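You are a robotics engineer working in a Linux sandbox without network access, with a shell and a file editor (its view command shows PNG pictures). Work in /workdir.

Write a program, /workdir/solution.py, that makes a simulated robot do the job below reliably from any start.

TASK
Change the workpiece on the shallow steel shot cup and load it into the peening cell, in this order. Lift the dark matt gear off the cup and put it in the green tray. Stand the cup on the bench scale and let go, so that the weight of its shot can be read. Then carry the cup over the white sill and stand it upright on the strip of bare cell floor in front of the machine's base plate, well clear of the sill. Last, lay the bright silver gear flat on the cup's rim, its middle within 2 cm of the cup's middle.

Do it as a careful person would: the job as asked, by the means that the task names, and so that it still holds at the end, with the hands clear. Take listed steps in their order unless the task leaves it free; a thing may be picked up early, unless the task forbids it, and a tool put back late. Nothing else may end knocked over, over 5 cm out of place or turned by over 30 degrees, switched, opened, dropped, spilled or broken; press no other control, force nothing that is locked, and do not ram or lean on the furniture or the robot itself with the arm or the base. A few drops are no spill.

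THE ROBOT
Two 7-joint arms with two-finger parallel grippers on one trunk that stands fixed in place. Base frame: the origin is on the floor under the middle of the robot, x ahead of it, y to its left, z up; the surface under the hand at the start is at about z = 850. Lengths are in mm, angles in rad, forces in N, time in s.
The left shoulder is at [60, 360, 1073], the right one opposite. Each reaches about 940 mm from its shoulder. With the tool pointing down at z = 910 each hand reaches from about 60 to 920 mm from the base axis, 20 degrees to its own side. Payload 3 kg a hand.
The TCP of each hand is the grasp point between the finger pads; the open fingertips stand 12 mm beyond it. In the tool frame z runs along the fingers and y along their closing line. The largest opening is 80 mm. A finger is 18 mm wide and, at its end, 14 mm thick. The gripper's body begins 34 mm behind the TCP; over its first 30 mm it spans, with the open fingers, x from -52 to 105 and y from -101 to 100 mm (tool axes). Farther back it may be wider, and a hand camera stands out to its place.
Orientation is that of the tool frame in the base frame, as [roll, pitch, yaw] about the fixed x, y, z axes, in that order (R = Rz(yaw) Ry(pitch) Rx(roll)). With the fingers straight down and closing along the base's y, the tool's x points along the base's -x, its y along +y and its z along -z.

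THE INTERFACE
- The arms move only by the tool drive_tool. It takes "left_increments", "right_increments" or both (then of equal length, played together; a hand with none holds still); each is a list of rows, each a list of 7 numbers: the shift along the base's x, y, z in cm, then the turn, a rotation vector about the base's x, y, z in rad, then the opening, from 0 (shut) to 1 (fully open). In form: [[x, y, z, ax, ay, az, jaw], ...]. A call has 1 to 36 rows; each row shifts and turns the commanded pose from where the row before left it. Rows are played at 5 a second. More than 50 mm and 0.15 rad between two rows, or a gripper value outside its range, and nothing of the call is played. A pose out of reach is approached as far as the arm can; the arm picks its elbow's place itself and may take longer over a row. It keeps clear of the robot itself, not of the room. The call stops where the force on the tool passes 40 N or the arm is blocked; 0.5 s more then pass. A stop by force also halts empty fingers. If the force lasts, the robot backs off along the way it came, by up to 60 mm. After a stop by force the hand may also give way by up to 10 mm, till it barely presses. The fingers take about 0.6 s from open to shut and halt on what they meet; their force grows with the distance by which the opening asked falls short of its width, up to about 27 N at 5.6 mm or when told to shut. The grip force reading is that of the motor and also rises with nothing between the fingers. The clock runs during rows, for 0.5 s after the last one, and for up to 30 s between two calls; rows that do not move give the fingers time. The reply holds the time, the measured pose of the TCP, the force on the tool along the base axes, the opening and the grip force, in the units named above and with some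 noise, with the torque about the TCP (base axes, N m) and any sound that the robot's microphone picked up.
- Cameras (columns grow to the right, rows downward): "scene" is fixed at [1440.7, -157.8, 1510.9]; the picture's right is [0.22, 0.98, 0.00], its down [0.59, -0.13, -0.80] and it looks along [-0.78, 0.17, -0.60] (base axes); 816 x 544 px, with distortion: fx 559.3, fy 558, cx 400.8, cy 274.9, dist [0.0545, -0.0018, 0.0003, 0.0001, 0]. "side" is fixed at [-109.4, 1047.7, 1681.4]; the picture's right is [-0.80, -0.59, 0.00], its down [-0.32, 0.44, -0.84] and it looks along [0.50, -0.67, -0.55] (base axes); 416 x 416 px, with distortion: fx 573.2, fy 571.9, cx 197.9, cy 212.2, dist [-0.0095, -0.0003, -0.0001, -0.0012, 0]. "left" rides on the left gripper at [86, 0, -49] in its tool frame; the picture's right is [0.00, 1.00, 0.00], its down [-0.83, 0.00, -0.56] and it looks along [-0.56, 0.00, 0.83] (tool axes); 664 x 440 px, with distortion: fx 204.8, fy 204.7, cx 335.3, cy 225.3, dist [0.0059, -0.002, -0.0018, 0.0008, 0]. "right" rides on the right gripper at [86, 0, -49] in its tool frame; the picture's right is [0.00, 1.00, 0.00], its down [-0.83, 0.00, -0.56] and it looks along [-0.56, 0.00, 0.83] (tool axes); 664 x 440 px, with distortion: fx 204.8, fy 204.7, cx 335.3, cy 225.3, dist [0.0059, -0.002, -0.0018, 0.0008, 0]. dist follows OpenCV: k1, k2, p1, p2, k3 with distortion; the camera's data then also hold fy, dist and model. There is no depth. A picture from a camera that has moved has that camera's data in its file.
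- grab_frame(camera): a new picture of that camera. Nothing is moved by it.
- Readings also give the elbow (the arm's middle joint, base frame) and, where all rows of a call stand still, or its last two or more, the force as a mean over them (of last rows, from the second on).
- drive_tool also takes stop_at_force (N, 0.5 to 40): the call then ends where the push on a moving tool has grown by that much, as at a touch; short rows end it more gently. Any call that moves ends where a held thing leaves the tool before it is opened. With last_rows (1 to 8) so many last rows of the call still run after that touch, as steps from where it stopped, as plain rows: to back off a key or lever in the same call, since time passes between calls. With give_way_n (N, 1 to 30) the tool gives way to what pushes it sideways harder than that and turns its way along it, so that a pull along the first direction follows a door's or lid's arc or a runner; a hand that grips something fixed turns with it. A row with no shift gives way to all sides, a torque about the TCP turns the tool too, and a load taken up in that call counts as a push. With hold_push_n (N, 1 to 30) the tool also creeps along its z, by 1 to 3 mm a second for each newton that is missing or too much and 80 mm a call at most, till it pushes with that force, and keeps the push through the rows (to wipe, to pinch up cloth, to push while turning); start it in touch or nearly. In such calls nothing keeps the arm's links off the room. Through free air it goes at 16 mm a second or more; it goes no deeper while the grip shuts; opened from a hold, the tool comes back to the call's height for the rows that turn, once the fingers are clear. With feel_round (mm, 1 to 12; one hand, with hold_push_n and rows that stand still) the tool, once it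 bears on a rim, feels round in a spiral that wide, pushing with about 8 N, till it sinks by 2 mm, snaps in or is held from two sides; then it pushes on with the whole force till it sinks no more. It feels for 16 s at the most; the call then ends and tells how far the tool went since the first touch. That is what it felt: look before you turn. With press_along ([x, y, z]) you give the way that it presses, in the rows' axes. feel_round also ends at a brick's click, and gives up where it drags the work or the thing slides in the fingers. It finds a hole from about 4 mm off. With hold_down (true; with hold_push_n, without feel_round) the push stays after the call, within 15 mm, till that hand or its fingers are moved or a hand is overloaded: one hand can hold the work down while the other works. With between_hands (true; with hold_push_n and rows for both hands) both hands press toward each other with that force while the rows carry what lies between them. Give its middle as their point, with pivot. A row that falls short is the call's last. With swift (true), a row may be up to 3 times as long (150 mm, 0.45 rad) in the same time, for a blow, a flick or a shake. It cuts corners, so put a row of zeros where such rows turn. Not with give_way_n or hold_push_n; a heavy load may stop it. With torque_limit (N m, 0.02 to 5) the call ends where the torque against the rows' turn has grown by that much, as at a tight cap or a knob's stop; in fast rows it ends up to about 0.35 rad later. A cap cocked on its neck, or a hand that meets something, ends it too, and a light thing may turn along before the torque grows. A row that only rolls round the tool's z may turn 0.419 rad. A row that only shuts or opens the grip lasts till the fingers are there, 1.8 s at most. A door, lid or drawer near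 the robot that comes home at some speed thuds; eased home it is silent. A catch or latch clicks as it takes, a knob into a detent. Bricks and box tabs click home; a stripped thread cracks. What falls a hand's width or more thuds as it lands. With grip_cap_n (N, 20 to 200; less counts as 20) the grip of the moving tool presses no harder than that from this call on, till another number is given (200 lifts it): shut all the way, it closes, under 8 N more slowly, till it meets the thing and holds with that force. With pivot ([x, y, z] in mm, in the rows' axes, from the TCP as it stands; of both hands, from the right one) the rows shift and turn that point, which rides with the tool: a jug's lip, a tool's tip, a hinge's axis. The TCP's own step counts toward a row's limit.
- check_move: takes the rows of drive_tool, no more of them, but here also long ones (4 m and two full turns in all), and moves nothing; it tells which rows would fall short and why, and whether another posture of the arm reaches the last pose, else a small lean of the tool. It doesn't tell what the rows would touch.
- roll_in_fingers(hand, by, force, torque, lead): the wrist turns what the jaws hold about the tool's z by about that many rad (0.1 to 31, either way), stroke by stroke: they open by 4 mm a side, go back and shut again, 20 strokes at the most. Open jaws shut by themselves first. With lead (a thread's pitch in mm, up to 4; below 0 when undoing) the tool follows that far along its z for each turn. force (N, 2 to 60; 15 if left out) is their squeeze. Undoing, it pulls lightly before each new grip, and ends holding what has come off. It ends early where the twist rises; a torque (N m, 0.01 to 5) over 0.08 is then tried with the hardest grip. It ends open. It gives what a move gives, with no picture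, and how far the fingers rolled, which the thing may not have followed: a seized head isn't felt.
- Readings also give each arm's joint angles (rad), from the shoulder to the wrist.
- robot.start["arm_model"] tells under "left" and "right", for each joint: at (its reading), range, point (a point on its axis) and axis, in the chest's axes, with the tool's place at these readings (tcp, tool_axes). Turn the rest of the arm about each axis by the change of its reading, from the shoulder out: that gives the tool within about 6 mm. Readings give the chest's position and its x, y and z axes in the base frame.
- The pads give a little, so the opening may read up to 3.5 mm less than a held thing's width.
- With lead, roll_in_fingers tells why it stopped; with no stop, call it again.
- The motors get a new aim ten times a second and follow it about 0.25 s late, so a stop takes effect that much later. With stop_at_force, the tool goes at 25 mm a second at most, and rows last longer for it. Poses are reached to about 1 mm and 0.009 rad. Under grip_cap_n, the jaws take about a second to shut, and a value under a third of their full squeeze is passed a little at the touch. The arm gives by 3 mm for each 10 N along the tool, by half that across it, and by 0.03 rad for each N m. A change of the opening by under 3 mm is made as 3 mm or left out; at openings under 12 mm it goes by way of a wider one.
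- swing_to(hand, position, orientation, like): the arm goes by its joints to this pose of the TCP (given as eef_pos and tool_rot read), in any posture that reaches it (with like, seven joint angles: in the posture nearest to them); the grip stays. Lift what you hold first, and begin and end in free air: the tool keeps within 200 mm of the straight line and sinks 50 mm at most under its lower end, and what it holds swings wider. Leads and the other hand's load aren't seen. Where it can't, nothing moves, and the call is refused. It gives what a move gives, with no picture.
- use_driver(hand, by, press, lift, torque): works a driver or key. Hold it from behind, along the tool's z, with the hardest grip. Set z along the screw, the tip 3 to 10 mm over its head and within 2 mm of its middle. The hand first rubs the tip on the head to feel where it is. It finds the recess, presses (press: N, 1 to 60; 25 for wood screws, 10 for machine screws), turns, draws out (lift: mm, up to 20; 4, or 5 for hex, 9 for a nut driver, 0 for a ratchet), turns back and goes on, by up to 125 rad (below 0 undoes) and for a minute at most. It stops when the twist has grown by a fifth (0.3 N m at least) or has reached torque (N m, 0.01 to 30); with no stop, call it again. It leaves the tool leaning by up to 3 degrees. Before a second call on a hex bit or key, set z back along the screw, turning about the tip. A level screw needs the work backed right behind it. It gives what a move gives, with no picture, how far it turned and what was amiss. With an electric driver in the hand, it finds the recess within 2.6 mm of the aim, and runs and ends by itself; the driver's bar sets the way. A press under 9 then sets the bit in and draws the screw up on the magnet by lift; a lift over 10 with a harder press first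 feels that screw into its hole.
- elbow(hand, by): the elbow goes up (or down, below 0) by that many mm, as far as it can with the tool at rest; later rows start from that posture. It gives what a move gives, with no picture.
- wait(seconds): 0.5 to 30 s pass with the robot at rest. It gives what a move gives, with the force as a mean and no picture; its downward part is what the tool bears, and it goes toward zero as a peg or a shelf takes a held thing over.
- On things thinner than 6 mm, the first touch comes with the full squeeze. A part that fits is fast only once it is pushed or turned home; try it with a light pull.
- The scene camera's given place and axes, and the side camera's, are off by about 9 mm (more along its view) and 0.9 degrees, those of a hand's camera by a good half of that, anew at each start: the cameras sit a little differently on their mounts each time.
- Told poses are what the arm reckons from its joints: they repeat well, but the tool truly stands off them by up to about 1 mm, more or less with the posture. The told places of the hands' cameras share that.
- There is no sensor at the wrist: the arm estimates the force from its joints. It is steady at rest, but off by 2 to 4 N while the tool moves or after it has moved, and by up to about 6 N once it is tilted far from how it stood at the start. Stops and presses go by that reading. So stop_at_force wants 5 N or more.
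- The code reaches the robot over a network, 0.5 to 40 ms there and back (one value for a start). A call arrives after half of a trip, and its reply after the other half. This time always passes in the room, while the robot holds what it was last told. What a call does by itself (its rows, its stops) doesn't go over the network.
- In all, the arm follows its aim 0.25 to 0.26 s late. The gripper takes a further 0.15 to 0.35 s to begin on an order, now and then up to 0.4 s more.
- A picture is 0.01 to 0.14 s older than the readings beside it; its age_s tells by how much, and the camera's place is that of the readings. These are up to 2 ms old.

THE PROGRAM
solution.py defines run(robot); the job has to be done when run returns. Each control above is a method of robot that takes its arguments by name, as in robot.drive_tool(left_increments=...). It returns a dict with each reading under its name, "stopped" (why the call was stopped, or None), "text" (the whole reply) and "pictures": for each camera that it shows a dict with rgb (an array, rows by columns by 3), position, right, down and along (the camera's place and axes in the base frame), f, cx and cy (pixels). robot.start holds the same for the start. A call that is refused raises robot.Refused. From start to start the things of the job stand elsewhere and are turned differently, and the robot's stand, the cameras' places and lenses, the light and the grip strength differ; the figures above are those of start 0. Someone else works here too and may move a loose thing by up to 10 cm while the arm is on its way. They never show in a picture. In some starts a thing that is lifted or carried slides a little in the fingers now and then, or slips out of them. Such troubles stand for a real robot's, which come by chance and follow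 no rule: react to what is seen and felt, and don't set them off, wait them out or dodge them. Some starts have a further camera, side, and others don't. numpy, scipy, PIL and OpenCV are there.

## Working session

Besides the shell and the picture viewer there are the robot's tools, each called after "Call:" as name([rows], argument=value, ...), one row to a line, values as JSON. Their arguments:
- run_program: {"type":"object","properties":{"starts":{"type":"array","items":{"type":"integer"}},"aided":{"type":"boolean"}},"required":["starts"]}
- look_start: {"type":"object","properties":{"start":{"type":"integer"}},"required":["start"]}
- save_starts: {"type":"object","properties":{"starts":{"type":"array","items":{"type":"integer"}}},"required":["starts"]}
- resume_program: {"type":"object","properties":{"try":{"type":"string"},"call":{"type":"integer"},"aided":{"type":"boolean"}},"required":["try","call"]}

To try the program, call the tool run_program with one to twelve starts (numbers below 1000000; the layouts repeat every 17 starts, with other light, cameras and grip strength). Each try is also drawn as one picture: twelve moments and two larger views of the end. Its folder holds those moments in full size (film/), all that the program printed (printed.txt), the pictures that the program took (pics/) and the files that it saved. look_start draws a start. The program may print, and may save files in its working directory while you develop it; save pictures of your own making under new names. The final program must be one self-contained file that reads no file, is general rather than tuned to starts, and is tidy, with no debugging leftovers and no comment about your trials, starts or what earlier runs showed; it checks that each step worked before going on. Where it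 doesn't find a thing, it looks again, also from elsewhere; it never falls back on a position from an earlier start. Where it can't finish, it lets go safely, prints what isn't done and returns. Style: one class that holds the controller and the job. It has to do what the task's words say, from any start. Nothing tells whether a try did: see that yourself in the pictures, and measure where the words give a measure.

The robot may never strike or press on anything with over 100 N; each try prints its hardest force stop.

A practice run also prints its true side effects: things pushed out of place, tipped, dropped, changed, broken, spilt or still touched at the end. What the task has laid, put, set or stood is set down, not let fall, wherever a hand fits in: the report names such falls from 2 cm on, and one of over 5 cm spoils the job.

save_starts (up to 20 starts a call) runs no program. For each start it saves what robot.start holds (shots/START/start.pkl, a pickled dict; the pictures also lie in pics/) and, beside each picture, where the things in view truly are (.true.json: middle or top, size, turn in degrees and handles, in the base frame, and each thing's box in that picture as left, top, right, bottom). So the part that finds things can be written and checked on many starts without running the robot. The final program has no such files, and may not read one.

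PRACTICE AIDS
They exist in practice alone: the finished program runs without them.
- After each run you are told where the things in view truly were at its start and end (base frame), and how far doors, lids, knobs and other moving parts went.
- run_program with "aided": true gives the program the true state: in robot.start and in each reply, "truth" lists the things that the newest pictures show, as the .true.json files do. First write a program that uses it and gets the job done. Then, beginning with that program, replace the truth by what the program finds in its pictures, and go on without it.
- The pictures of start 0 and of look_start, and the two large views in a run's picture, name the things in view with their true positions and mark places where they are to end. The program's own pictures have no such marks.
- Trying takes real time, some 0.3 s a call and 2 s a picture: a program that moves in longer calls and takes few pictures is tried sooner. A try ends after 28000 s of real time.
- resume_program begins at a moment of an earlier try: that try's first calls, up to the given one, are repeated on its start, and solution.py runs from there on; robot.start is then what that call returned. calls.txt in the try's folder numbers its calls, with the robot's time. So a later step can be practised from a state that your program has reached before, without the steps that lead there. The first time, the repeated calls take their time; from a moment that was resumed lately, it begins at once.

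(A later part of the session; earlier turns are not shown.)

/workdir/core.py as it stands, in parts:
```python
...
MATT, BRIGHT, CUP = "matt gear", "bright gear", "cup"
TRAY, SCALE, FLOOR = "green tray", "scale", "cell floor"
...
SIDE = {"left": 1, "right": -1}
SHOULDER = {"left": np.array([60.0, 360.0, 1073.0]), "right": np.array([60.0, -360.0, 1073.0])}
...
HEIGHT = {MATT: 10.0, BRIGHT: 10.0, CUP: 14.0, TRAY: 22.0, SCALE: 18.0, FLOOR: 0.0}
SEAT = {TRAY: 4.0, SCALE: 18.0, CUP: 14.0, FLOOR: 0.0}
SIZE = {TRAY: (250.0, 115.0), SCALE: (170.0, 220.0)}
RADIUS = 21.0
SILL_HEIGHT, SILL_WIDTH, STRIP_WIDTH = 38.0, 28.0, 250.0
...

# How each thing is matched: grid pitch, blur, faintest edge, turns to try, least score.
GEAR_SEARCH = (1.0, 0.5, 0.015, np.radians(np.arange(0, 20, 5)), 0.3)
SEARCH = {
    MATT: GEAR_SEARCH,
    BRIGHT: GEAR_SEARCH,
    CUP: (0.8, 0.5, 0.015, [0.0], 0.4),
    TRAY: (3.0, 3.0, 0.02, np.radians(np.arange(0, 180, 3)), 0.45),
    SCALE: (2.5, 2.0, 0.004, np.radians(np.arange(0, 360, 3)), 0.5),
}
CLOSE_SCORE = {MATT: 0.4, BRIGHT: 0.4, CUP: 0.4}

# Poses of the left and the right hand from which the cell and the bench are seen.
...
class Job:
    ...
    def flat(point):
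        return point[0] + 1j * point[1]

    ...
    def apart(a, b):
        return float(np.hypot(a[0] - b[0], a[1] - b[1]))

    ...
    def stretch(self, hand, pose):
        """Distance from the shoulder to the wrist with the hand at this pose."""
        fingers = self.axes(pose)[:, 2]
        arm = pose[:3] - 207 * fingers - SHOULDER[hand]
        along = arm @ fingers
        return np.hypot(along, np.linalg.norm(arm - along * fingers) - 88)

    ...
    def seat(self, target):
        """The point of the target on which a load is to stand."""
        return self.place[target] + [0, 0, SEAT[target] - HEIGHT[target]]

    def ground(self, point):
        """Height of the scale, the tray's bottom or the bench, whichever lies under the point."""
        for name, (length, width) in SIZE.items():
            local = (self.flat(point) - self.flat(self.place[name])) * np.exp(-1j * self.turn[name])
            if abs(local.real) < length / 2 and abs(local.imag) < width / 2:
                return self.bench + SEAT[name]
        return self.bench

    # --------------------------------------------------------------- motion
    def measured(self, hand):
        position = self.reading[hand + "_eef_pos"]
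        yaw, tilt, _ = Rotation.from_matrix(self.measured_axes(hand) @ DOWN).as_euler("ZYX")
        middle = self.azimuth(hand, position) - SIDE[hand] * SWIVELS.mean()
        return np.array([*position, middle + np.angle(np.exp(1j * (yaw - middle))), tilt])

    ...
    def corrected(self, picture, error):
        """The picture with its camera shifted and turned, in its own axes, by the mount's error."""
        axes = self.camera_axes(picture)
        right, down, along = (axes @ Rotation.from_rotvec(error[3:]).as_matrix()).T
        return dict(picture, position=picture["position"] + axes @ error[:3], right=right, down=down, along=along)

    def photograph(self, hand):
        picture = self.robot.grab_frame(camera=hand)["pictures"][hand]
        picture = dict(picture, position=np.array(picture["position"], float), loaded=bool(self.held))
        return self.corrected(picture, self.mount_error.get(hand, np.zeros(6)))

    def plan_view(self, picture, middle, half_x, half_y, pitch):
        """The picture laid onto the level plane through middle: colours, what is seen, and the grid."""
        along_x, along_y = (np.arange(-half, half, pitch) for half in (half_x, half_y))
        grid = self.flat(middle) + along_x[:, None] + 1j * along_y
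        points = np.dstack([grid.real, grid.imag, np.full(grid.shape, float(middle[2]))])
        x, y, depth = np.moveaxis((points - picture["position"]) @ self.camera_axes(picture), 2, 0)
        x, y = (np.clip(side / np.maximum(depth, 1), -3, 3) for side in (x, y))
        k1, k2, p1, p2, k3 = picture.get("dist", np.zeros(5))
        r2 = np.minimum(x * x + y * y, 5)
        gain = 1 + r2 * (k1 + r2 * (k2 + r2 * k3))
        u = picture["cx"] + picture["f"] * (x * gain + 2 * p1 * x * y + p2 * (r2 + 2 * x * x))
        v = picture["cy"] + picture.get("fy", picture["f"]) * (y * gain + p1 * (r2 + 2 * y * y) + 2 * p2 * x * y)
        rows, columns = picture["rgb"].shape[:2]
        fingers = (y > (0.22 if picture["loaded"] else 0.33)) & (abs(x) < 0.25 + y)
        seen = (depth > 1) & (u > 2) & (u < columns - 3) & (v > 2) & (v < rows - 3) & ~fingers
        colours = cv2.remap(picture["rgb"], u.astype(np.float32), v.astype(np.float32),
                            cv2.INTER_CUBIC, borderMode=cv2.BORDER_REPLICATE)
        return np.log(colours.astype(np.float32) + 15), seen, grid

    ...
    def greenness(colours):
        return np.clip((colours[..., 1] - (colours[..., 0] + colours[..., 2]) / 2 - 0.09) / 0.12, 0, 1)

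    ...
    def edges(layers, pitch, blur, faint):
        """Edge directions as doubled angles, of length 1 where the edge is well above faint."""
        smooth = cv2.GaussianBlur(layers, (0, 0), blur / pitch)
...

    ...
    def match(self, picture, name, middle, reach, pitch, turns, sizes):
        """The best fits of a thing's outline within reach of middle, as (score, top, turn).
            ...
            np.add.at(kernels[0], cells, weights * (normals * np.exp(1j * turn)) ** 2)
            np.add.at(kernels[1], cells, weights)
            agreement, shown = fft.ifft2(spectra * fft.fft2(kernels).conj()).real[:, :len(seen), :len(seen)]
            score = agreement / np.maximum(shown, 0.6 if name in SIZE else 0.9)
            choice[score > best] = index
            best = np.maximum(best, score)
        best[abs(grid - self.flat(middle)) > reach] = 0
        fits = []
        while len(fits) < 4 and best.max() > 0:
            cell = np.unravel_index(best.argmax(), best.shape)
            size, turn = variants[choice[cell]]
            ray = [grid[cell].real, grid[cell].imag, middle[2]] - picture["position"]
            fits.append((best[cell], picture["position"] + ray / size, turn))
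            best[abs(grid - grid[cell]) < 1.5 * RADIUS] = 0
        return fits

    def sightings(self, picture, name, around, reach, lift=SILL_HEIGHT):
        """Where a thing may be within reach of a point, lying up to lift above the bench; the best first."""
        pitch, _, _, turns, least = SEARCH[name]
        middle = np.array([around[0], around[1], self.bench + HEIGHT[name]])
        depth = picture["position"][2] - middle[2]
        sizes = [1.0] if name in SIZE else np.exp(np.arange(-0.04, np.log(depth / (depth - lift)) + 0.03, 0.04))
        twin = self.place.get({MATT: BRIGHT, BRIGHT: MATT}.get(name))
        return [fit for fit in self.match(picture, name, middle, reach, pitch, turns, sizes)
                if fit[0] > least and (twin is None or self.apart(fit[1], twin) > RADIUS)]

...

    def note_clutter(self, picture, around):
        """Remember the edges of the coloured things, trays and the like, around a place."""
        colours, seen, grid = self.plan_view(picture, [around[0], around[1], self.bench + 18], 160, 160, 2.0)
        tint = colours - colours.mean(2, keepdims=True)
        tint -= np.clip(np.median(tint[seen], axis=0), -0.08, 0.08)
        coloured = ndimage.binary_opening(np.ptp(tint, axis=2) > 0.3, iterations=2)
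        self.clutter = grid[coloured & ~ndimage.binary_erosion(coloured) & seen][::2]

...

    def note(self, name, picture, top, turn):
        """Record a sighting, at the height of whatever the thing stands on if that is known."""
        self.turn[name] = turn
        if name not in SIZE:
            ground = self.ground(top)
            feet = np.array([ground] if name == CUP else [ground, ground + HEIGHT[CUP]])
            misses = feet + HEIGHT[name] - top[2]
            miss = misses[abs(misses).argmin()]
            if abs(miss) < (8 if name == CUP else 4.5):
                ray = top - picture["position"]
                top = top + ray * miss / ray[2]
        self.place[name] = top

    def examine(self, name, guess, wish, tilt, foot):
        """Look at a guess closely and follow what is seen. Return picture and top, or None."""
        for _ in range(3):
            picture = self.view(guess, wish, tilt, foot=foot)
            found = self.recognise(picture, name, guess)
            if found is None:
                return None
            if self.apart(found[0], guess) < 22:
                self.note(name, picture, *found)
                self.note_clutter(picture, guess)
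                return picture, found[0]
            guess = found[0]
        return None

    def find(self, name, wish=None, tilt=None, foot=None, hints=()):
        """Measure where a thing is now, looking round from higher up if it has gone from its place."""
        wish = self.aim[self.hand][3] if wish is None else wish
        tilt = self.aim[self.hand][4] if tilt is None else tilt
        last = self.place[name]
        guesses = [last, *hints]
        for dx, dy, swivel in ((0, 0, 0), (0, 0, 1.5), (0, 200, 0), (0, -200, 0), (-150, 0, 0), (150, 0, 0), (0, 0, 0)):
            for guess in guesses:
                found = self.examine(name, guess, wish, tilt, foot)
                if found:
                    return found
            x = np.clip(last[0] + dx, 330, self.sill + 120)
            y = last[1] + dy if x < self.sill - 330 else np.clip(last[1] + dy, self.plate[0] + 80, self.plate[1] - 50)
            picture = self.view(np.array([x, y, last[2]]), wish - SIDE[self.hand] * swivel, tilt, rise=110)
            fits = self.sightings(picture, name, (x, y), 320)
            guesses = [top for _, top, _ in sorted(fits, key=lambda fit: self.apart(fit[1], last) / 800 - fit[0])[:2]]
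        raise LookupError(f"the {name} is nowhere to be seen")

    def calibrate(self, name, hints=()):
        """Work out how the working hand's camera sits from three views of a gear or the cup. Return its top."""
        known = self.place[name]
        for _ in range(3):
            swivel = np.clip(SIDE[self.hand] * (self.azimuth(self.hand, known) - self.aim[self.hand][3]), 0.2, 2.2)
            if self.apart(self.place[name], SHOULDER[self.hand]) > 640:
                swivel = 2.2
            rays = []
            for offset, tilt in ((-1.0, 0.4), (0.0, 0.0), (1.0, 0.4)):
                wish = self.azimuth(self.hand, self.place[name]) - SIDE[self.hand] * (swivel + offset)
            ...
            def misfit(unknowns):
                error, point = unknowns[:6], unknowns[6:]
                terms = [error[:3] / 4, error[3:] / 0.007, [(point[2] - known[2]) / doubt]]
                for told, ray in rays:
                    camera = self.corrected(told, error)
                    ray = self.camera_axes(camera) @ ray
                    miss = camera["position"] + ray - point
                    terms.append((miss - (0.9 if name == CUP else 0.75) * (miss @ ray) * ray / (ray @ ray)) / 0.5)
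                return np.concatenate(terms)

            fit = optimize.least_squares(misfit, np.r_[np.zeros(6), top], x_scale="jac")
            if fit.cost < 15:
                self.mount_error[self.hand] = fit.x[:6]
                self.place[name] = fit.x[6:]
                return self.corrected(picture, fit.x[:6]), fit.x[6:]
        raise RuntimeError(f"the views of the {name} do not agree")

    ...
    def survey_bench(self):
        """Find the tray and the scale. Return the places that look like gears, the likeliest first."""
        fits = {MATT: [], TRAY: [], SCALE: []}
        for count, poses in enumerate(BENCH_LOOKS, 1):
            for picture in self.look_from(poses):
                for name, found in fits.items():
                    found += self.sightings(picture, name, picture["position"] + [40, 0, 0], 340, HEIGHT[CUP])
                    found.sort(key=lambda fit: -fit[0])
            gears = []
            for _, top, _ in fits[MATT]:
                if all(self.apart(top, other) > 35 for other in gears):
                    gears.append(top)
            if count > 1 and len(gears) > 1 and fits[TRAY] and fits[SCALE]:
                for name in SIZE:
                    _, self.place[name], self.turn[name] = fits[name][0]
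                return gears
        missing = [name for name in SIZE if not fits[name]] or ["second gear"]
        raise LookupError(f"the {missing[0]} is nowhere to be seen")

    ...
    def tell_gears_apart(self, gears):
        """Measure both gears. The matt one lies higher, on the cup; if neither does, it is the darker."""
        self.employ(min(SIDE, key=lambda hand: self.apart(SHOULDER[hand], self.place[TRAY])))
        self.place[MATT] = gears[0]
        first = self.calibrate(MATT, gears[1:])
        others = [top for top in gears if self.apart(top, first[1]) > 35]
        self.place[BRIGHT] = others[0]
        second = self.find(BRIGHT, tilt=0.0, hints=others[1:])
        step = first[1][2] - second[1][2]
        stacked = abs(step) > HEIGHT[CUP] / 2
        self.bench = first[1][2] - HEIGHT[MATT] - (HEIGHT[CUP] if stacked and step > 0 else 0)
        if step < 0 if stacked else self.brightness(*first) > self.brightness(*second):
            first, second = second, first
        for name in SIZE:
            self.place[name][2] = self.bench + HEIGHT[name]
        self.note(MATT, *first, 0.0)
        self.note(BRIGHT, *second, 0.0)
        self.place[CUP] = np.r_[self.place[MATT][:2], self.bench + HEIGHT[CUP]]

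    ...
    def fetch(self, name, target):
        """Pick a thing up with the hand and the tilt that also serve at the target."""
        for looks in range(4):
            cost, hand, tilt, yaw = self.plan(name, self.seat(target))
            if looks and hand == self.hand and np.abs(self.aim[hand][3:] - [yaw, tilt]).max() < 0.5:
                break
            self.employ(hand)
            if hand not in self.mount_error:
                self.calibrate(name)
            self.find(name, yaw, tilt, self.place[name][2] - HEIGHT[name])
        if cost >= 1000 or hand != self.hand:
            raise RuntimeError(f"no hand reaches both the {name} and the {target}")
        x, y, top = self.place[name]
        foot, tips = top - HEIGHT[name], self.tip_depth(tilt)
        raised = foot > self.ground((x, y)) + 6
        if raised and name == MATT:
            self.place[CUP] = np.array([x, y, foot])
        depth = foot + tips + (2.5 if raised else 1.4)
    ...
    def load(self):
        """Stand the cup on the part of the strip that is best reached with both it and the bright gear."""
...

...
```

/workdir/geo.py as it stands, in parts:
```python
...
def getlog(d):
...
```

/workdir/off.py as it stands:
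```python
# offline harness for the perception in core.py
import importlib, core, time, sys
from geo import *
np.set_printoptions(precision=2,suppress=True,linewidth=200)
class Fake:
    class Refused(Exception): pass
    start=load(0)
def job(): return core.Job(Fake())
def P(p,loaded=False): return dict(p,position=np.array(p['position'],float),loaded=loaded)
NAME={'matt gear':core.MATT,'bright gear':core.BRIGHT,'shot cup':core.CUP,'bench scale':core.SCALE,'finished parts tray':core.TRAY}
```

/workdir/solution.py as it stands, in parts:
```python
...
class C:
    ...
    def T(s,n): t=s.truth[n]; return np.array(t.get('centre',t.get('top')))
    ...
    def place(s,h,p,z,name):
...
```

View /workdir/v/a.png

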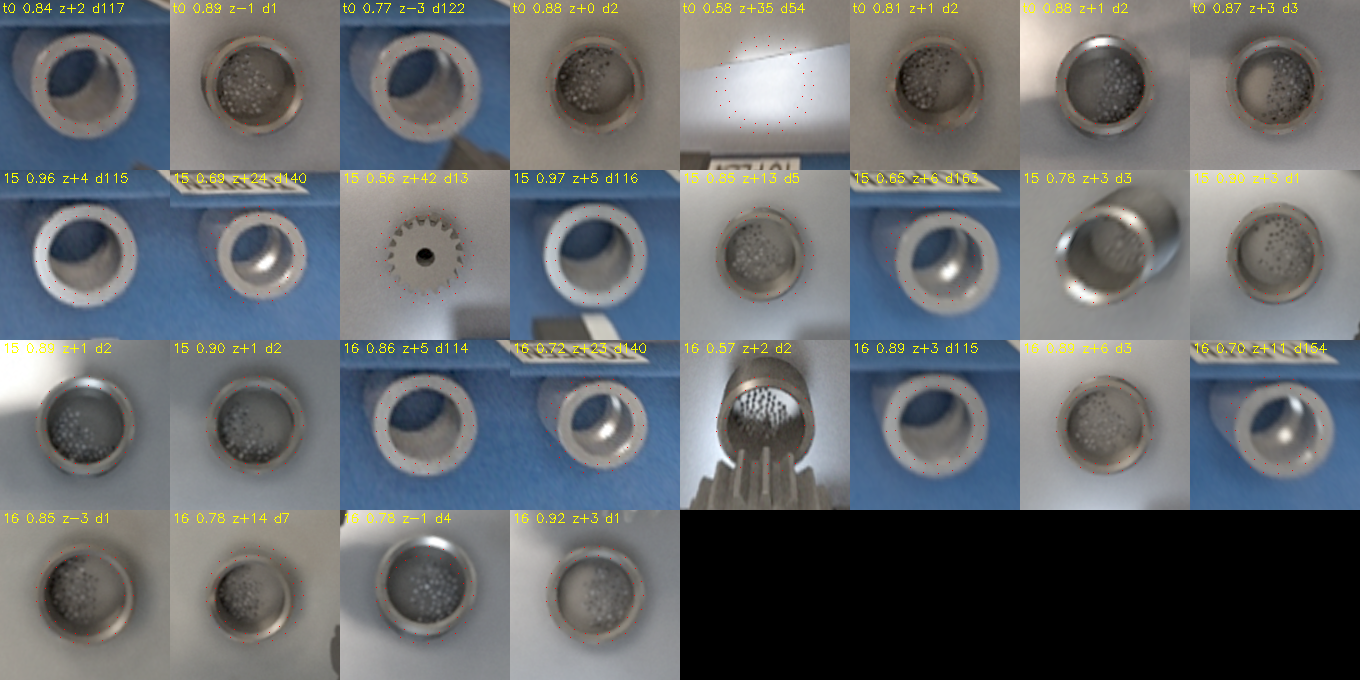

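```bash
cd /workdir && python3 - <<'E'
s=open('core.py').read()
def rep(a,b,n=1):
    global s
    assert s.count(a)==n,(a,s.count(a)); s=s.replace(a,b)
rep('''# How each thing is matched: grid pitch, blur, faintest edge, turns to try, least score.
GEAR_SEARCH = (1.0, 0.5, 0.015, np.radians(np.arange(0, 20, 5)), 0.3)
SEARCH = {
    MATT: GEAR_SEARCH,
    BRIGHT: GEAR_SEARCH,
    CUP: (0.8, 0.5, 0.015, [0.0], 0.4),
    TRAY: (3.0, 3.0, 0.02, np.radians(np.arange(0, 180, 3)), 0.45),
    SCALE: (2.5, 2.0, 0.004, np.radians(np.arange(0, 360, 3)), 0.5),
}
CLOSE_SCORE = {MATT: 0.4, BRIGHT: 0.4, CUP: 0.4}
''','''# How each thing's outline is matched: grid pitch, blur, faintest edge and the turns to try.
GEAR_SEARCH = (1.0, 0.5, 0.015, np.radians(np.arange(0, 20, 5)))
SEARCH = {
    MATT: GEAR_SEARCH,
    BRIGHT: GEAR_SEARCH,
    CUP: (0.8, 0.5, 0.015, [0.0]),
    TRAY: (3.0, 3.0, 0.02, np.radians(np.arange(0, 180, 3))),
    SCALE: (2.5, 2.0, 0.004, np.radians(np.arange(0, 360, 3))),
}
# The least share of the outline that has to fit, seen from afar and from close by.
FAR_SCORE = {MATT: 0.3, BRIGHT: 0.3, CUP: 0.45, TRAY: 0.7, SCALE: 0.57}
CLOSE_SCORE = {MATT: 0.4, BRIGHT: 0.4, CUP: 0.55, TRAY: 0.6, SCALE: 0.3}
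''')
rep('''        """Height of the scale, the tray's bottom or the bench, whichever lies under the point."""
''','''        """Height of the scale, the tray's bottom, the sill or the bench, whichever lies under the point."""
''')
rep('''                return self.bench + SEAT[name]
        return self.bench
''','''                return self.bench + SEAT[name]
        return self.bench + (SILL_HEIGHT if 0 < self.sill - point[0] < SILL_WIDTH else 0)
''')
rep('''        picture = dict(picture, position=np.array(picture["position"], float), loaded=bool(self.held))
''','''        picture = dict(picture, position=np.array(picture["position"], float),
                       opening=self.reading[hand + "_grip_width"], loaded=bool(self.held))
''')
rep('''        fingers = (y > (0.22 if picture["loaded"] else 0.33)) & (abs(x) < 0.25 + y)
        seen = (depth > 1) & (u > 2) & (u < columns - 3) & (v > 2) & (v < rows - 3) & ~fingers
''','''        outward = abs(x) - picture["opening"] / 140
        hidden = (outward < 1.1 * y - 0.05) & (y > 0.22 if picture["loaded"] else (y > 0.33) & (outward > -0.14))
        seen = (depth > 1) & (u > 2) & (u < columns - 3) & (v > 2) & (v < rows - 3) & ~hidden
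''')
rep('''        while len(fits) < 4 and best.max() > 0:''','''        while len(fits) < 6 and best.max() > 0:''')
a=s.index('    def sightings('); b=s.index('    def note_clutter(')
s=s[:a]+'''    def colour_fits(self, picture, name, top):
        """Whether the inside of a fit has the thing's colour; a bearing ring shows its blue tray there."""
        radius = {CUP: 13, TRAY: 45, SCALE: 75}.get(name)
        if radius is None:
            return True
        colours, seen, grid = self.plan_view(picture, top, radius, radius, radius / 12)
        inside = colours[seen & (abs(grid - self.flat(top)) < radius)]
        green, blue = self.greenness(inside) > 0.7, inside[:, 2] - inside[:, 0] > 0.45
        return green.sum() > 0.5 * len(inside) if name == TRAY else (green | blue).sum() < 0.1 * len(inside)

    def sightings(self, picture, name, around, reach, least, lift=SILL_HEIGHT):
        """Fits scoring at least least for a thing within reach of a point and up to lift above the bench."""
        pitch, _, _, turns = SEARCH[name]
        middle = np.array([around[0], around[1], self.bench + HEIGHT[name]])
        depth = picture["position"][2] - middle[2]
        sizes = [1.0] if name in SIZE else np.exp(np.arange(-0.04, np.log(depth / (depth - lift)) + 0.03, 0.04))
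        twin = self.place.get({MATT: BRIGHT, BRIGHT: MATT}.get(name))
        return [(score, top, turn) for score, top, turn in self.match(picture, name, middle, reach, pitch, turns, sizes)
                if score > least and (twin is None or self.apart(top, twin) > RADIUS)
                and self.colour_fits(picture, name, top)]

    def settled(self, picture, name, top):
        """A sighted top, moved along the line of sight to the height that the thing's support gives it."""
        ground = self.ground(top)
        feet = np.array([ground] if name == CUP else [ground, ground + HEIGHT[CUP]])
        miss = min(feet + HEIGHT[name] - top[2], key=abs)
        ray = top - picture["position"]
        return top + ray * miss / ray[2] if name == CUP or abs(miss) < 4.5 else top

    def refine(self, picture, name, top):
        """Score and top of a gear or the cup, fitted to a fraction of a pixel.

        A gear's height follows from its size. The cup's rounded rim tells no exact size.
        """
        pitch, growth = 0.4, (name != CUP) / RADIUS
        if name == CUP:
            fits = self.match(picture, name, self.settled(picture, name, top), 6, pitch, [0.0], [1.0])
        else:
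            fits = self.match(picture, name, top, 4, pitch, np.radians(np.arange(0, 20, 2.5)), [0.96, 1.0, 1.04])
        if not fits:
            return 0.0, top
        _, top, turn = fits[0]
        colours, _, grid = self.plan_view(picture, top, 30, 30, pitch)
        points, normals, weights = self.outlines[name]

        def agreement(change, edges):
            spin = np.exp(1j * (turn + change[3] / RADIUS))
            cells = (self.flat(top) + self.flat(change) + points * spin * (1 + change[2] * growth) - grid[0, 0]) / pitch
            found = ndimage.map_coordinates(edges, [cells.real, cells.imag], order=1)
            return (found / (normals * spin) ** 2).real @ weights

        sharp = self.edges(colours, pitch, 0.4, 0.07)
        change = optimize.minimize(lambda change: -agreement(change, sharp), np.zeros(4), method="Nelder-Mead",
                                   options={"initial_simplex": 0.6 * np.eye(5, 4, -1), "xatol": 0.02}).x
        ray = top + [change[0], change[1], 0] - picture["position"]
        score = agreement(change, self.edges(colours, pitch, *SEARCH[name][1:3]))
        return score, picture["position"] + ray / (1 + change[2] * growth)

    def recognise(self, picture, name, guess):
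        """Top and turn of a thing in a close picture, or None."""
        fits = self.sightings(picture, name, guess, 130, CLOSE_SCORE[name] / 2)
        if name not in SIZE:
            fits = [(*self.refine(picture, name, top), turn) for _, top, turn in fits]
        fits = [fit for fit in fits if fit[0] > CLOSE_SCORE[name]]
        return max(fits, key=lambda fit: fit[0] - self.apart(fit[1], guess) / 400)[1:] if fits else None

'''+s[b:]
a=s.index('    def note(self'); b=s.index('    def examine(')
s=s[:a]+s[b:]
rep('''                self.note(name, picture, *found)
                self.note_clutter(picture, guess)
                return picture, found[0]
            guess = found[0]
''','''                self.place[name] = top if name in SIZE else self.settled(picture, name, top)
                self.turn[name] = turn
                self.note_clutter(picture, top)
                return picture, top
            guess = top
''')
rep('''            if self.apart(found[0], guess) < 22:
''','''            top, turn = found
            if self.apart(top, guess) < 22:
''')
rep("fits = self.sightings(picture, name, (x, y), 320)","fits = self.sightings(picture, name, (x, y), 320, FAR_SCORE[name])")
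rep('''from three views of a gear or the cup. Return its top."""''','''from three views of a gear. Return picture and top."""''')
rep("(miss - (0.9 if name == CUP else 0.75) * (miss @ ray)","(miss - 0.75 * (miss @ ray)")
rep('''                self.place[name] = fit.x[6:]
                return self.corrected(picture, fit.x[:6]), fit.x[6:]
''','''                picture = self.corrected(picture, fit.x[:6])
                self.place[name] = self.settled(picture, name, fit.x[6:])
                return picture, fit.x[6:]
''')
rep('''self.sightings(picture, name, picture["position"] + [40, 0, 0], 340, HEIGHT[CUP])''','''self.sightings(picture, name, picture["position"], 360, FAR_SCORE[name], HEIGHT[CUP])''')
rep('''        self.note(MATT, *first, 0.0)
        self.note(BRIGHT, *second, 0.0)
''','''        for name, (picture, top) in ((MATT, first), (BRIGHT, second)):
            self.place[name] = self.settled(picture, name, top)
''')
rep('''                self.calibrate(name)
''','''                self.calibrate(min((MATT, BRIGHT), key=lambda gear: self.apart(self.place[gear], SHOULDER[hand])))
''')
open('core.py','w').write(s)
E
cat > devtail.py <<'E'


# ---- DEV ONLY ----
import time as _time
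np.set_printoptions(precision=2, suppress=True, linewidth=200)
def _log(*a): open('log.txt', 'a').write(' '.join(map(str, a)) + '\n')
_print = print
def print(*a): _print(*a); _log('PRINT', *a)
class _Spy:
    def __init__(s, r): s._r = r; s.n = 0; s.start = r.start; s.Refused = r.Refused
    def __getattr__(s, k):
        f = getattr(s._r, k)
        def g(**a):
            s.n += 1; r = f(**a)
            if k == 'grab_frame':
                _log('  #%d picture %s' % (s.n, a['camera']), {t['name']: t['centre'] for t in r.get('truth', []) if t['name'] in ('matt gear', 'bright gear', 'shot cup')} or '')
            else:
                hs = [h for h in SIDE if h + '_increments' in a]
                snd = [l for l in r['text'].split('\n') if 'sound' in l.lower() or 'heard' in l or 'short' in l]
                _log('#%d t%.1f %s' % (s.n, r['clock'], k), *['%s n%d %s rot%s w%.1f g%.0f F%s' % (h[0], len(a[h + '_increments']), r[h + '_eef_pos'], np.round(s.job.measured(h)[3:] if r is None else r[h + '_tool_rot'], 2), r[h + '_grip_width'], r[h + '_finger_force'], r[h + '_ft_force']) for h in hs], 'touch' if 'stop_at_force' in a else '', r['stopped'] or '', snd or '')
            return r
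        return g
class Dev(Job):
    def move(s, goals, *a, **k):
        try: return super().move(goals, *a, **k)
        finally:
            for h, g in goals.items():
                e = s.measured(h) - g
                if not s.reading['stopped'] and (np.linalg.norm(e[:3]) > 2.5 or abs(e[3:]).max() > .02): _log('   OFF', h, e, 'stretch %.0f' % s.stretch(h, g), s.reading[h + '_joint angles'])
    def recognise(s, p, name, guess):
        s._fits = []; r = super().recognise(p, name, guess); _log('    recognise', name, 'guess', np.array(guess), '->', r and r[0], s._fits); return r
    def refine(s, p, name, top):
        r = super().refine(p, name, top); s._fits.append('%.2f@%s' % (r[0], r[1].round())); return r
    def sightings(s, p, name, *a):
        r = super().sightings(p, name, *a)
        if name in SIZE or a[1] > 200: _log('    sightings', name, ['%.2f@%s' % (f[0], f[1].round()) for f in r[:3]])
        return r
    def plan(s, name, seat):
        r = super().plan(name, seat); _log('    plan', name, seat, 'cost %.0f %s tilt %.2f yaw %.2f' % r); return r
    def calibrate(s, *a):
        r = super().calibrate(*a); e = s.mount_error[s.hand]; _log('    calibrated', s.hand, e[:3], np.degrees(e[3:]), r[1]); return r
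    def transfer(s, name, target):
        _log('== transfer', name, target, 'bench %.1f sill %.0f' % (s.bench, s.sill), np.round(s.plate), {k: v.round(1).tolist() for k, v in s.place.items()})
        super().transfer(name, target); _log('== rests', name, s.place[name], 'seat', s.seat(target))
def run(robot):
    t = _time.process_time(); spy = _Spy(robot); job = spy.job = Dev(spy)
    job.run(); _log('END clock', job.reading['clock'], 'cpu %.0f' % (_time.process_time() - t))
E
cat > build.sh <<'E'
#!/bin/bash
cd /workdir
if [ "$1" = final ]; then cp core.py solution.py; else cat core.py devtail.py > solution.py; fi
python3 -m pyflakes core.py 2>/dev/null; python3 -c "import solution" && wc -l solution.py
E
chmod +x build.sh; ./build.sh
sed -i 's/def P(p,loaded=False): .*/def P(p,loaded=False,opening=80): return dict(p,position=np.array(p["position"],float),loaded=loaded,opening=38 if loaded else opening)/' off.py
cat > o4.py <<'E'
from off import *
j=job(); cals=pickle.load(open('v/cals.pkl','rb'))
for d in sorted(glob.glob('runs/003*')):
    L=getlog(d); T={}
    for e in L: T={**e['T'],**T}
    j.sill=T['cell floor']['top'][0]-138
    for n,m in (('bench scale',core.SCALE),('finished parts tray',core.TRAY)): j.place[m]=np.array(T[n]['centre']); j.turn[m]=np.radians(T[n]['yaw'])
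    for e in L:
        w=e['tag'].split(' ',1); T.update(e['T'])
        n={'over cup':'shot cup','over tray':'finished parts tray','over scale':'bench scale'}.get(e['tag'],w[1] if w[0] in('pre','put') else None)
        if n is None or 'gear' in n: continue
        t=T[n]; c=np.array([*t['centre'][:2],t['foot_top_z'][1]])
        p=j.corrected(P(e['pic'],w[0]=='over',56),cals.get((d,e['hand']),np.zeros(6))); o=''
        for s,top,turn in j.sightings(p,NAME[n],c,130,.27):
            if NAME[n] in core.SIZE: o+=' | %.2f %s'%(s,(top-c)[:2].round())
            else:
                s2,top2=j.refine(p,NAME[n],top); o+=' | %.2f %.2f %s'%(s,s2,(top2-c).round(1 if j.apart(top2,c)<9 else 0)[:2])
        print(d[-2:],e['hand'][0],e['tag'].ljust(13),o[:120]); j.note_clutter(p,c)
E
python3 o4.py
```

```text
882 solution.py
t0 r over tray      | 0.92 [-1. -1.] | 0.51 [-4. 32.] | 0.49 [  5. -34.] | 0.43 [  8. -67.] | 0.42 [-7. 65.]
t0 r pre shot cup   | 0.87 0.89 [-0.9 -0.1] | 0.47 0.26 [ 12. -62.] | 0.40 0.23 [ 87. -44.]
t0 r over scale     | 0.60 [-1.  1.] | 0.33 [-34.  -4.] | 0.32 [59.  6.] | 0.28 [29. -9.]
t0 r put shot cup   | 0.84 0.87 [-1.7  0.1] | 0.47 0.47 [ 90. -25.] | 0.38 0.26 [-57. -42.] | 0.31 0.27 [-63.  75.] | 0.29 0.27 [-13.  83.]
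t0 r pre shot cup   | 0.79 0.79 [-1.3  0.7] | 0.45 0.44 [ 91. -25.] | 0.41 0.31 [-100.  -40.] | 0.33 0.31 [-76.  73.] | 0.29 0.22 [95.  7.]
t0 r put shot cup   | 0.86 0.87 [0.6 2.1] | 0.48 0.36 [-11. -35.] | 0.35 0.30 [ 23. -32.] | 0.28 0.26 [-64.  21.]
t0 r over cup       | 0.86 0.84 [0.8 2.1] | 0.35 0.39 [-48. -41.] | 0.27 0.22 [73. 19.]
15 r over tray      | 0.92 [ 2. -1.] | 0.51 [35. -4.] | 0.50 [-31.   5.] | 0.45 [-64.   8.] | 0.45 [68. -7.]
15 l pre shot cup   | 0.85 0.81 [2.  0.9] | 0.31 0.29 [83.  1.]
15 l over scale     | 0.36 [-1. -6.] | 0.28 [ 84. -41.] | 0.28 [29. 19.]
15 l put shot cup   | 0.75 0.77 [2.6 0.8] | 0.46 0.46 [ 12. 133.] | 0.29 0.21 [78. 88.]
15 l pre shot cup   | 0.89 0.88 [0.8 1.1] | 0.34 0.32 [-50.  38.] | 0.32 0.23 [54. 15.]
15 l put shot cup   | 0.89 0.90 [1.9 0.9] | 0.47 0.40 [-23. -25.] | 0.42 0.39 [126. -34.] | 0.33 0.32 [ 13. -29.] | 0.30 0.25 [ -4. -68.] |
15 l over cup       | 0.88 0.88 [1.4 0.3] | 0.47 0.37 [ 80. -26.] | 0.41 0.39 [-22. -31.] | 0.32 0.26 [-42. -69.] | 0.30 0.23 [76. 18.]
16 r over tray      | 0.92 [-1.  2.] | 0.52 [-25.  23.] | 0.51 [ 23. -19.] | 0.44 [ 47. -40.] | 0.43 [-49.  44.]
16 l pre shot cup   | 0.87 0.82 [-0.8 -0.3] | 0.46 0.39 [66. -4.] | 0.27 0.28 [143.  -1.]
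16 l over scale     | 0.59 [-1.  1.] | 0.37 [   1. -126.] | 0.34 [39. 19.] | 0.32 [109.  64.] | 0.32 [66. 69.] | 0.31 [-11.  46.]
16 l put shot cup   | 0.83 0.86 [-0.7 -0.6] | 0.43 0.40 [-23. 101.] | 0.41 0.35 [ 76. -37.] | 0.31 0.29 [29. 76.] | 0.30 0.28 [-63. -42.] |
16 l pre shot cup   | 0.81 0.80 [-0.1 -0.7] | 0.49 0.50 [-68. -33.] | 0.40 0.38 [-23. 100.] | 0.33 0.23 [-102.  -45.] | 0.32 0.32 [ 87. -37
16 l put shot cup   | 0.85 0.87 [-0.4 -1.2] | 0.36 0.27 [ -2. -70.] | 0.36 0.44 [127. -41.] | 0.34 0.27 [-34. -25.] | 0.34 0.32 [ 93. -38.]
16 l over cup       | 0.90 0.88 [-0.1 -1.7] | 0.49 0.32 [ 85. -20.] | 0.32 0.29 [-31. -60.] | 0.28 0.17 [79. 12.]
```

```bash
cd /workdir && sed -i 's/CLOSE_SCORE = {MATT: 0.4, BRIGHT: 0.4, CUP: 0.55/CLOSE_SCORE = {MATT: 0.4, BRIGHT: 0.4, CUP: 0.6/' core.py && ./build.sh
```

```text
882 solution.py
```

Call:
run_program(starts=[51,52])

```text
start 51: the program ran to its end; ended at 144 s after 94 calls; force stops 0; side effects: none; picture: runs/005_start51/film.png
truly, at the start (base frame, mm): matt gear middle [500.0, 39.0, 869.0], turned -90.0 degrees; finished parts tray top [625.0, -164.0, 853.0], turned -84.0 degrees; shot cup middle [500.0, 39.0, 857.0], turned -90.0 degrees; bench scale middle [384.0, 222.0, 859.0], turned -171.0 degrees; cell floor top [878.0, 30.0, 850.0], turned -90.0 degrees; bright gear middle [512.0, -30.0, 855.0], turned -26.0 degrees; pressure knob middle [605.0, 500.0, 993.0], turned to 240.0 degrees (shut 0.0, open 320.0); pressure gauge needle middle [570.0, 498.0, 960.0], turned to 162.0 degrees (shut 0.0, open 270.0); bearing ring middle [587.0, 265.0, 860.0], turned -90.0 degrees; nail brush middle [600.0, 399.0, 867.0], turned -10.0 degrees; finished parts tray middle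 [625.0, -164.0, 861.0], turned -84.0 degrees; bearing ring middle [588.0, 188.0, 860.0], turned -81.0 degrees; raw parts tray middle [615.0, 179.0, 861.0], turned -90.0 degrees; bearing ring middle [588.0, 116.0, 860.0], turned -72.0 degrees; bench scale tare button middle [316.0, 298.0, 869.0], slid to -0.0 (shut 0.0, open 2.0); air valve lever middle [605.0, 587.0, 977.0], turned to 90.0 degrees (shut 0.0, open 90.0)
truly, at the end (base frame, mm): matt gear middle [624.0, -164.0, 859.0], turned -166.0 degrees; finished parts tray top [625.0, -164.0, 853.0], turned -84.0 degrees; shot cup middle [852.0, -216.0, 857.0], turned -25.0 degrees; bench scale middle [384.0, 222.0, 859.0], turned -171.0 degrees; cell floor top [878.0, 30.0, 850.0], turned -90.0 degrees; bright gear middle [853.0, -216.0, 869.0], turned -23.0 degrees; air valve lever middle [605.0, 587.0, 977.0], turned to 90.0 degrees (shut 0.0, open 90.0); pressure gauge needle middle [570.0, 498.0, 960.0], turned to 162.0 degrees (shut 0.0, open 270.0); pressure knob middle [605.0, 500.0, 993.0], turned to 240.0 degrees (shut 0.0, open 320.0); test disc middle [617.0, -685.0, 856.0], turned -93.0 degrees; bench scale tare button middle [316.0, 298.0, 869.0], slid to -0.0 (shut 0.0, open 2.0)
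truly, parts that move: pressure knob turns from 0 (shut) to 320 (open) degrees: 240 at the start, 240 to 240 on the way, 240 at the end; pressure gauge needle turns from 0 (shut) to 270 (open) degrees: 162 at the start, 162 to 162 on the way, 162 at the end; bench scale tare button slides from 0 (shut) to 2 (open) mm: -0 at the start, -0 to -0 on the way, -0 at the end; air valve lever turns from 0 (shut) to 90 (open) degrees: 90 at the start, 90 to 90 on the way, 90 at the end; spindle chuck turns from 0 (shut) to 360 (open) degrees: 0 at the start, 0 to 0 on the way, 0 at the end; near chamber shell slides from 44 (shut) to 0 (open) mm: 0 at the start, 0 to 0 on the way, 0 at the end; main switch turns from 0 (shut) to 90 (open) degrees: 90 at the start, 90 to 90 on the way, 90 at the end
The job is done.

start 52: the program ran to its end; ended at 130 s after 102 calls; force stops 0; side effects: none; picture: runs/005_start52/film.png
truly, at the start (base frame, mm): matt gear middle [450.0, -32.0, 869.0], turned -90.0 degrees; finished parts tray top [379.0, -175.0, 853.0], turned -155.0 degrees; shot cup middle [450.0, -32.0, 857.0], turned -90.0 degrees; bench scale middle [359.0, 134.0, 859.0], turned -162.0 degrees; cell floor top [828.0, -20.0, 850.0], turned -90.0 degrees; bright gear middle [291.0, -323.0, 855.0], turned 136.0 degrees; bearing ring middle [538.0, 117.0, 860.0], turned -81.0 degrees; raw parts tray middle [565.0, 108.0, 861.0], turned -90.0 degrees; bearing ring middle [538.0, 45.0, 860.0], turned -72.0 degrees; bearing ring middle [537.0, 194.0, 860.0], turned -90.0 degrees; finished parts tray middle [379.0, -175.0, 861.0], turned -155.0 degrees; nail brush middle [550.0, 328.0, 867.0], turned -10.0 degrees; pressure knob middle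 [555.0, 450.0, 993.0], turned to 240.0 degrees (shut 0.0, open 320.0); test disc middle [603.0, -686.0, 856.0], turned -105.0 degrees; start button middle [783.0, -695.0, 925.0], slid to -0.0 (shut 0.0, open 4.0); bench scale tare button middle [280.0, 198.0, 869.0], slid to -0.0 (shut 0.0, open 2.0)
truly, at the end (base frame, mm): matt gear middle [381.0, -173.0, 873.0], turned -71.0 degrees; finished parts tray top [379.0, -175.0, 853.0], turned -155.0 degrees; shot cup middle [381.0, -173.0, 861.0], turned -70.0 degrees; bench scale middle [359.0, 134.0, 859.0], turned -162.0 degrees; cell floor top [828.0, -20.0, 850.0], turned -90.0 degrees; bright gear middle [291.0, -323.0, 855.0], turned 136.0 degrees; air valve lever middle [555.0, 537.0, 977.0], turned to 90.0 degrees (shut 0.0, open 90.0); pressure knob middle [555.0, 450.0, 993.0], turned to 240.0 degrees (shut 0.0, open 320.0); test disc middle [567.0, -735.0, 856.0], turned -93.0 degrees; test disc middle [603.0, -686.0, 856.0], turned -105.0 degrees; test disc tray middle [585.0, -760.0, 859.0], turned -90.0 degrees; test disc middle [567.0, -833.0, 856.0], turned -69.0 degrees; test disc middle [603.0, -784.0, 856.0], turned -81.0 degrees
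truly, parts that move: pressure knob turns from 0 (shut) to 320 (open) degrees: 240 at the start, 240 to 240 on the way, 240 at the end; start button slides from 0 (shut) to 4 (open) mm: -0 at the start, -0 to -0 on the way, -0 at the end; bench scale tare button slides from 0 (shut) to 2 (open) mm: -0 at the start, -0 to -0 on the way, -0 at the end; air valve lever turns from 0 (shut) to 90 (open) degrees: 90 at the start, 90 to 90 on the way, 90 at the end; pressure gauge needle turns from 0 (shut) to 270 (open) degrees: 162 at the start, 162 to 162 on the way, 162 at the end
Trying again: the matt gear did not come to rest where it should.
The matt gear does not rest properly on the green tray; taking it again.
Trying again: the matt gear did not come to rest where it should.
Trying again: the matt gear did not come to rest where it should.
Trying again: the matt gear did not come to rest where it should.
Trying again: the matt gear did not come to rest where it should.
Stopped: the matt gear could not be put on the green tray. Not done: put the matt gear in the green tray; weigh the cup; stand the cup on the cell floor; lay the bright gear on the cup.
```

```bash
cd /workdir && cut -c1-260 runs/005_start52/log.txt | head -90
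```

```text
#1 t2.0 drive_tool l n7 [519.8, 240.5, 1159.0] rot[-3.14  0.26  3.14] w80.1 g0 F[0.9, -0.3, -0.5] r n7 [520.1, -199.4, 1159.0] rot[-3.14  0.26 -3.14] w80.1 g0 F[-0.6, -0.5, 0.3]   
  #2 picture left 
  #3 picture right 
#4 t4.5 drive_tool l n9 [479.4, 120.3, 1069.2] rot[-3.14 -0.35 -3.14] w80.1 g0 F[0.7, 1.4, 0.7] r n9 [479.6, -460.0, 1069.4] rot[-3.14 -0.35  3.14] w80.1 g0 F[-1.3, 1.1, 0.9]   
  #5 picture left 
  #6 picture right 
    sightings matt gear ['0.54@[451. -34. 860.]']
    sightings green tray ['0.82@[ 379. -160.  872.]']
    sightings scale ['0.73@[359. 138. 868.]']
    sightings matt gear ['0.55@[ 283. -318.  848.]']
    sightings green tray ['0.75@[ 377. -183.  872.]']
    sightings scale []
#7 t9.4 drive_tool l n9 [439.2, 361.0, 1079.6] rot[-3.14 -0.35 -3.14] w80.1 g0 F[-0.5, -0.4, -0.2] r n9 [479.6, -169.1, 1069.5] rot[-3.14 -0.35 -3.14] w80.1 g0 F[1.0, -0.5, -0.1]   
  #8 picture left 
  #9 picture right 
    sightings matt gear []
    sightings green tray []
    sightings scale ['0.62@[361. 146. 868.]']
    sightings matt gear ['0.53@[ 285. -321.  848.]', '0.52@[444. -30. 871.]']
    sightings green tray ['0.88@[ 375. -172.  872.]']
    sightings scale ['0.84@[355. 133. 868.]']
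#10 t14.4 drive_tool l n10 [300.2, 640.7, 1150.1] rot[-3.14  0.   -3.14] w80.1 g0 F[0.9, -0.6, -0.4]   
#11 t16.8 drive_tool r n9 [340.2, -343.6, 924.4] rot[ 3.14 -0.4   2.73] w55.9 g0 F[0.0, -0.5, 0.6]   
  #12 picture right 
    recognise matt gear guess [ 282.99 -317.96  848.36] -> [ 285.82 -318.81  850.79] ['0.82@[ 286. -319.  851.]']
#13 t19.2 drive_tool r n8 [335.6, -299.1, 924.5] rot[-3.14 -0.26 -2.76] w55.9 g0 F[-0.4, -0.1, -0.2]   
  #14 picture right 
    recognise matt gear guess [ 285.82 -318.81  850.79] -> [ 285.89 -322.92  850.72] ['0.84@[ 286. -323.  851.]']
#15 t21.1 drive_tool r n6 [331.5, -279.2, 924.4] rot[ 3.14 -0.4  -2.38] w55.9 g0 F[0.0, -0.8, 2.1]   
  #16 picture right 
    recognise matt gear guess [ 285.89 -322.92  850.72] -> [ 285.5  -325.63  851.36] ['0.75@[ 285. -326.  851.]']
    calibrated right [-1.11  5.88 -2.6 ] [-0.18 -0.03  0.01] [ 290.72 -322.27  855.17]
#17 t23.9 drive_tool r n10 [477.5, -5.6, 929.9] rot[-3.14 -0.   -2.35] w55.9 g0 F[1.2, -0.6, -0.1]   
  #18 picture right 
    recognise bright gear guess [451.  -33.5 860. ] -> [450.7  -30.34 870.16] ['0.76@[451. -30. 870.]']
== transfer matt gear green tray bench 845.2 sill 686 [-388.  234.] {'green tray': [374.6, -171.6, 867.2], 'scale': [354.8, 132.6, 863.2], 'matt gear': [451.0, -30.0, 869.2], 'bright gear': [290.7, -322.3, 855.2], 'cup': [451.0, -30.0, 859.2]}
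    plan matt gear [ 374.62 -171.58  849.17] cost 18 right tilt 0.00 yaw 1.10
#19 t25.9 drive_tool r n5 [468.1, 4.4, 938.8] rot[-3.14 -0.   -2.04] w55.9 g0 F[-1.0, -0.8, -1.3]   
  #20 picture right 
    recognise matt gear guess [450.97 -30.03 869.17] -> [450.15 -30.01 870.73] ['0.78@[450. -30. 871.]', '0.19@[571.  53. 837.]']
    plan matt gear [ 374.62 -171.58  849.17] cost 17 right tilt 0.00 yaw 1.20
#21 t27.3 drive_tool r n2 [450.2, -29.5, 919.1] rot[-3.14 -0.   -1.94] w55.9 g0 F[-1.2, 1.1, -0.4]   
#22 t28.6 drive_tool r n4 [450.0, -29.2, 892.4] rot[-3.14 -0.   -1.94] w55.9 g0 F[-0.6, -0.5, 0.2]   
#23 t30.1 drive_tool r n5 [450.5, -29.4, 872.8] rot[-3.14 -0.   -1.94] w55.9 g0 F[0.2, 0.9, -0.6] touch  
#24 t31.8 drive_tool r n1 [450.0, -29.3, 872.9] rot[-3.14 -0.   -1.94] w38.4 g30 F[0.3, 1.1, -0.7]   
#25 t33.3 drive_tool r n5 [449.8, -29.5, 899.3] rot[-3.14 -0.   -1.94] w38.4 g29 F[0.1, -0.9, -1.9]   
#26 t35.3 drive_tool r n7 [386.6, -119.4, 899.3] rot[-3.14  0.   -1.81] w38.4 g30 F[1.0, -0.4, -2.1]   
  #27 picture right 
    sightings green tray ['0.74@[ 383. -170.  867.]', '0.50@[ 413. -158.  867.]', '0.50@[ 353. -185.  867.]']
    recognise green tray guess [ 374.62 -171.58  867.17] -> [ 382.65 -169.55  867.17] []
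#28 t36.7 drive_tool r n4 [382.5, -169.8, 898.7] rot[-3.14  0.   -1.81] w38.4 g30 F[0.9, 0.2, -1.7]   
#29 t38.6 drive_tool r n6 [383.3, -169.5, 876.6] rot[-3.14  0.   -1.81] w38.4 g30 F[-0.3, -0.1, -1.2] touch stopped in row 6 (right hand): the force on the tool changed by as much as was asked; the commanded pose now lies on the row's line, as far along as the
#30 t39.7 wait   
   OFF right [-0.55  0.25  4.23  0.    0.  ] stretch 287 [0.305, -0.11, 0.243, 2.81, 0.058, 0.438, -0.84]
#31 t40.8 drive_tool r n12 [382.2, -169.2, 876.9] rot[-3.14  0.   -1.81] w38.4 g30 F[-0.5, 0.0, -0.2] touch stopped in row 3 (right hand): the force on the tool changed by as much as was asked; the commanded pose now lies on the row's line, as far along as the
#32 t41.9 wait   
   OFF right [-0.45  0.35 19.23  0.    0.  ] stretch 287 [0.305, -0.11, 0.243, 2.81, 0.058, 0.436, -0.84]
#33 t43.1 drive_tool r n13 [382.3, -169.2, 876.8] rot[-3.14  0.   -1.81] w38.4 g30 F[-1.0, -0.1, -0.7] touch stopped in row 4 (right hand): the force on the tool changed by as much as was asked; the commanded pose now lies on the row's line, as far along as th
#34 t44.2 wait   
   OFF right [-0.35  0.35 19.23  0.    0.  ] stretch 287 [0.305, -0.11, 0.243, 2.81, 0.058, 0.436, -0.84]
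PRINT Trying again: the matt gear did not come to rest where it should.
#35 t45.5 drive_tool r n4 [382.2, -169.3, 899.2] rot[-3.14  0.   -1.81] w38.4 g29 F[1.0, -0.7, -0.9]   
#36 t47.1 drive_tool r n5 [395.4, -118.2, 899.6] rot[-3.14  0.   -1.81] w38.4 g30 F[0.7, -0.6, -2.7]   
  #37 picture right 
    sightings green tray ['0.73@[ 382. -171.  867.]', '0.51@[ 412. -159.  867.]', '0.49@[ 352. -183.  867.]']
    recognise green tray guess [ 382.65 -169.55  867.17] -> [ 381.67 -170.53  867.17] []
#38 t48.7 drive_tool r n5 [381.3, -171.0, 899.2] rot[-3.14  0.   -1.81] w38.4 g30 F[1.1, 0.7, -1.7]   
#39 t50.6 drive_tool r n6 [381.9, -170.9, 876.6] rot[-3.14  0.   -1.81] w38.4 g30 F[2.3, 0.5, 0.3] touch stopped in row 6 (right hand): the force on the tool changed by as much as was asked; the commanded pose now lies on the row's line, as far along as the to
#40 t51.7 wait   
   OFF right [ 0.13 -0.37  3.93  0.    0.  ] stretch 285 [0.305, -0.113, 0.239, 2.813, 0.059, 0.436, -0.843]
#41 t52.9 drive_tool r n12 [381.8, -170.9, 876.6] rot[-3.14  0.   -1.81] w38.4 g30 F[1.4, 1.1, 0.8] touch stopped in row 4 (right hand): the force on the tool changed by as much as was asked; the commanded pose now lies on the row's line, as far along as the t
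#42 t54.0 wait   
   OFF right [ 0.23 -0.27 18.93  0.    0.  ] stretch 285 [0.305, -0.113, 0.239, 2.813, 0.059, 0.436, -0.843]
#43 t55.1 drive_tool r n12 [382.0, -170.7, 876.6] rot[-3.14  0.   -1.81] w38.4 g30 F[0.7, 0.4, 1.5] touch stopped in row 3 (right hand): the force on the tool changed by as much as was asked; the commanded pose now lies on the row's line, as far along as the t
#44 t56.1 wait   
   OFF right [ 0.33 -0.17 18.93  0.    0.  ] stretch 285 [0.305, -0.113, 0.239, 2.813, 0.058, 0.436, -0.843]
#45 t57.2 drive_tool r n1 [382.0, -170.7, 876.6] rot[-3.14  0.   -1.81] w56.4 g0 F[0.7, 0.8, 0.7]   
#46 t58.8 drive_tool r n5 [381.7, -170.9, 922.0] rot[-3.14  0.   -1.81] w56.4 g0 F[0.6, -1.6, 0.3]   
#47 t59.7 drive_tool r n2 [390.1, -133.8, 941.7] rot[-3.14 -0.   -1.81] w56.4 g0 F[-0.4, 0.3, -1.1]   
  #48 picture right 
    recognise matt gear guess [ 382.  -170.7  872.1] -> [ 381.62 -171.65  875.76] ['0.84@[ 382. -172.  876.]']
PRINT The matt gear does not rest properly on the green tray; taking it again.
    plan matt gear [ 381.67 -170.53  849.17] cost 17 right tilt 0.00 yaw 2.03
#49 t62.4 drive_tool r n8 [365.1, -136.4, 943.3] rot[-3.14  0.   -1.11] w56.4 g0 F[0.8, 1.2, -2.3]   
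  #50 picture right 
    recognise matt gear guess [ 381.84 -170.71  873.17] -> [ 380.87 -171.48  875.39] ['0.85@[ 381. -171.  875.]']
    plan matt gear [ 381.67 -170.53  849.17] cost 21 right tilt 0.00 yaw 1.93
#51 t64.2 drive_tool r n4 [380.8, -171.6, 919.6] rot[-3.14  0.   -1.21] w56.4 g0 F[-0.9, 0.2, 1.0]   
#52 t65.6 drive_tool r n4 [379.9, -171.3, 896.7] rot[-3.14  0.   -1.21] w56.4 g0 F[-1.0, -1.0, 0.0]   
#53 t67.1 drive_tool r n5 [380.3, -171.2, 877.9] rot[-3.14  0.   -1.21] w56.4 g0 F[1.4, -0.3, 0.6] touch  
```

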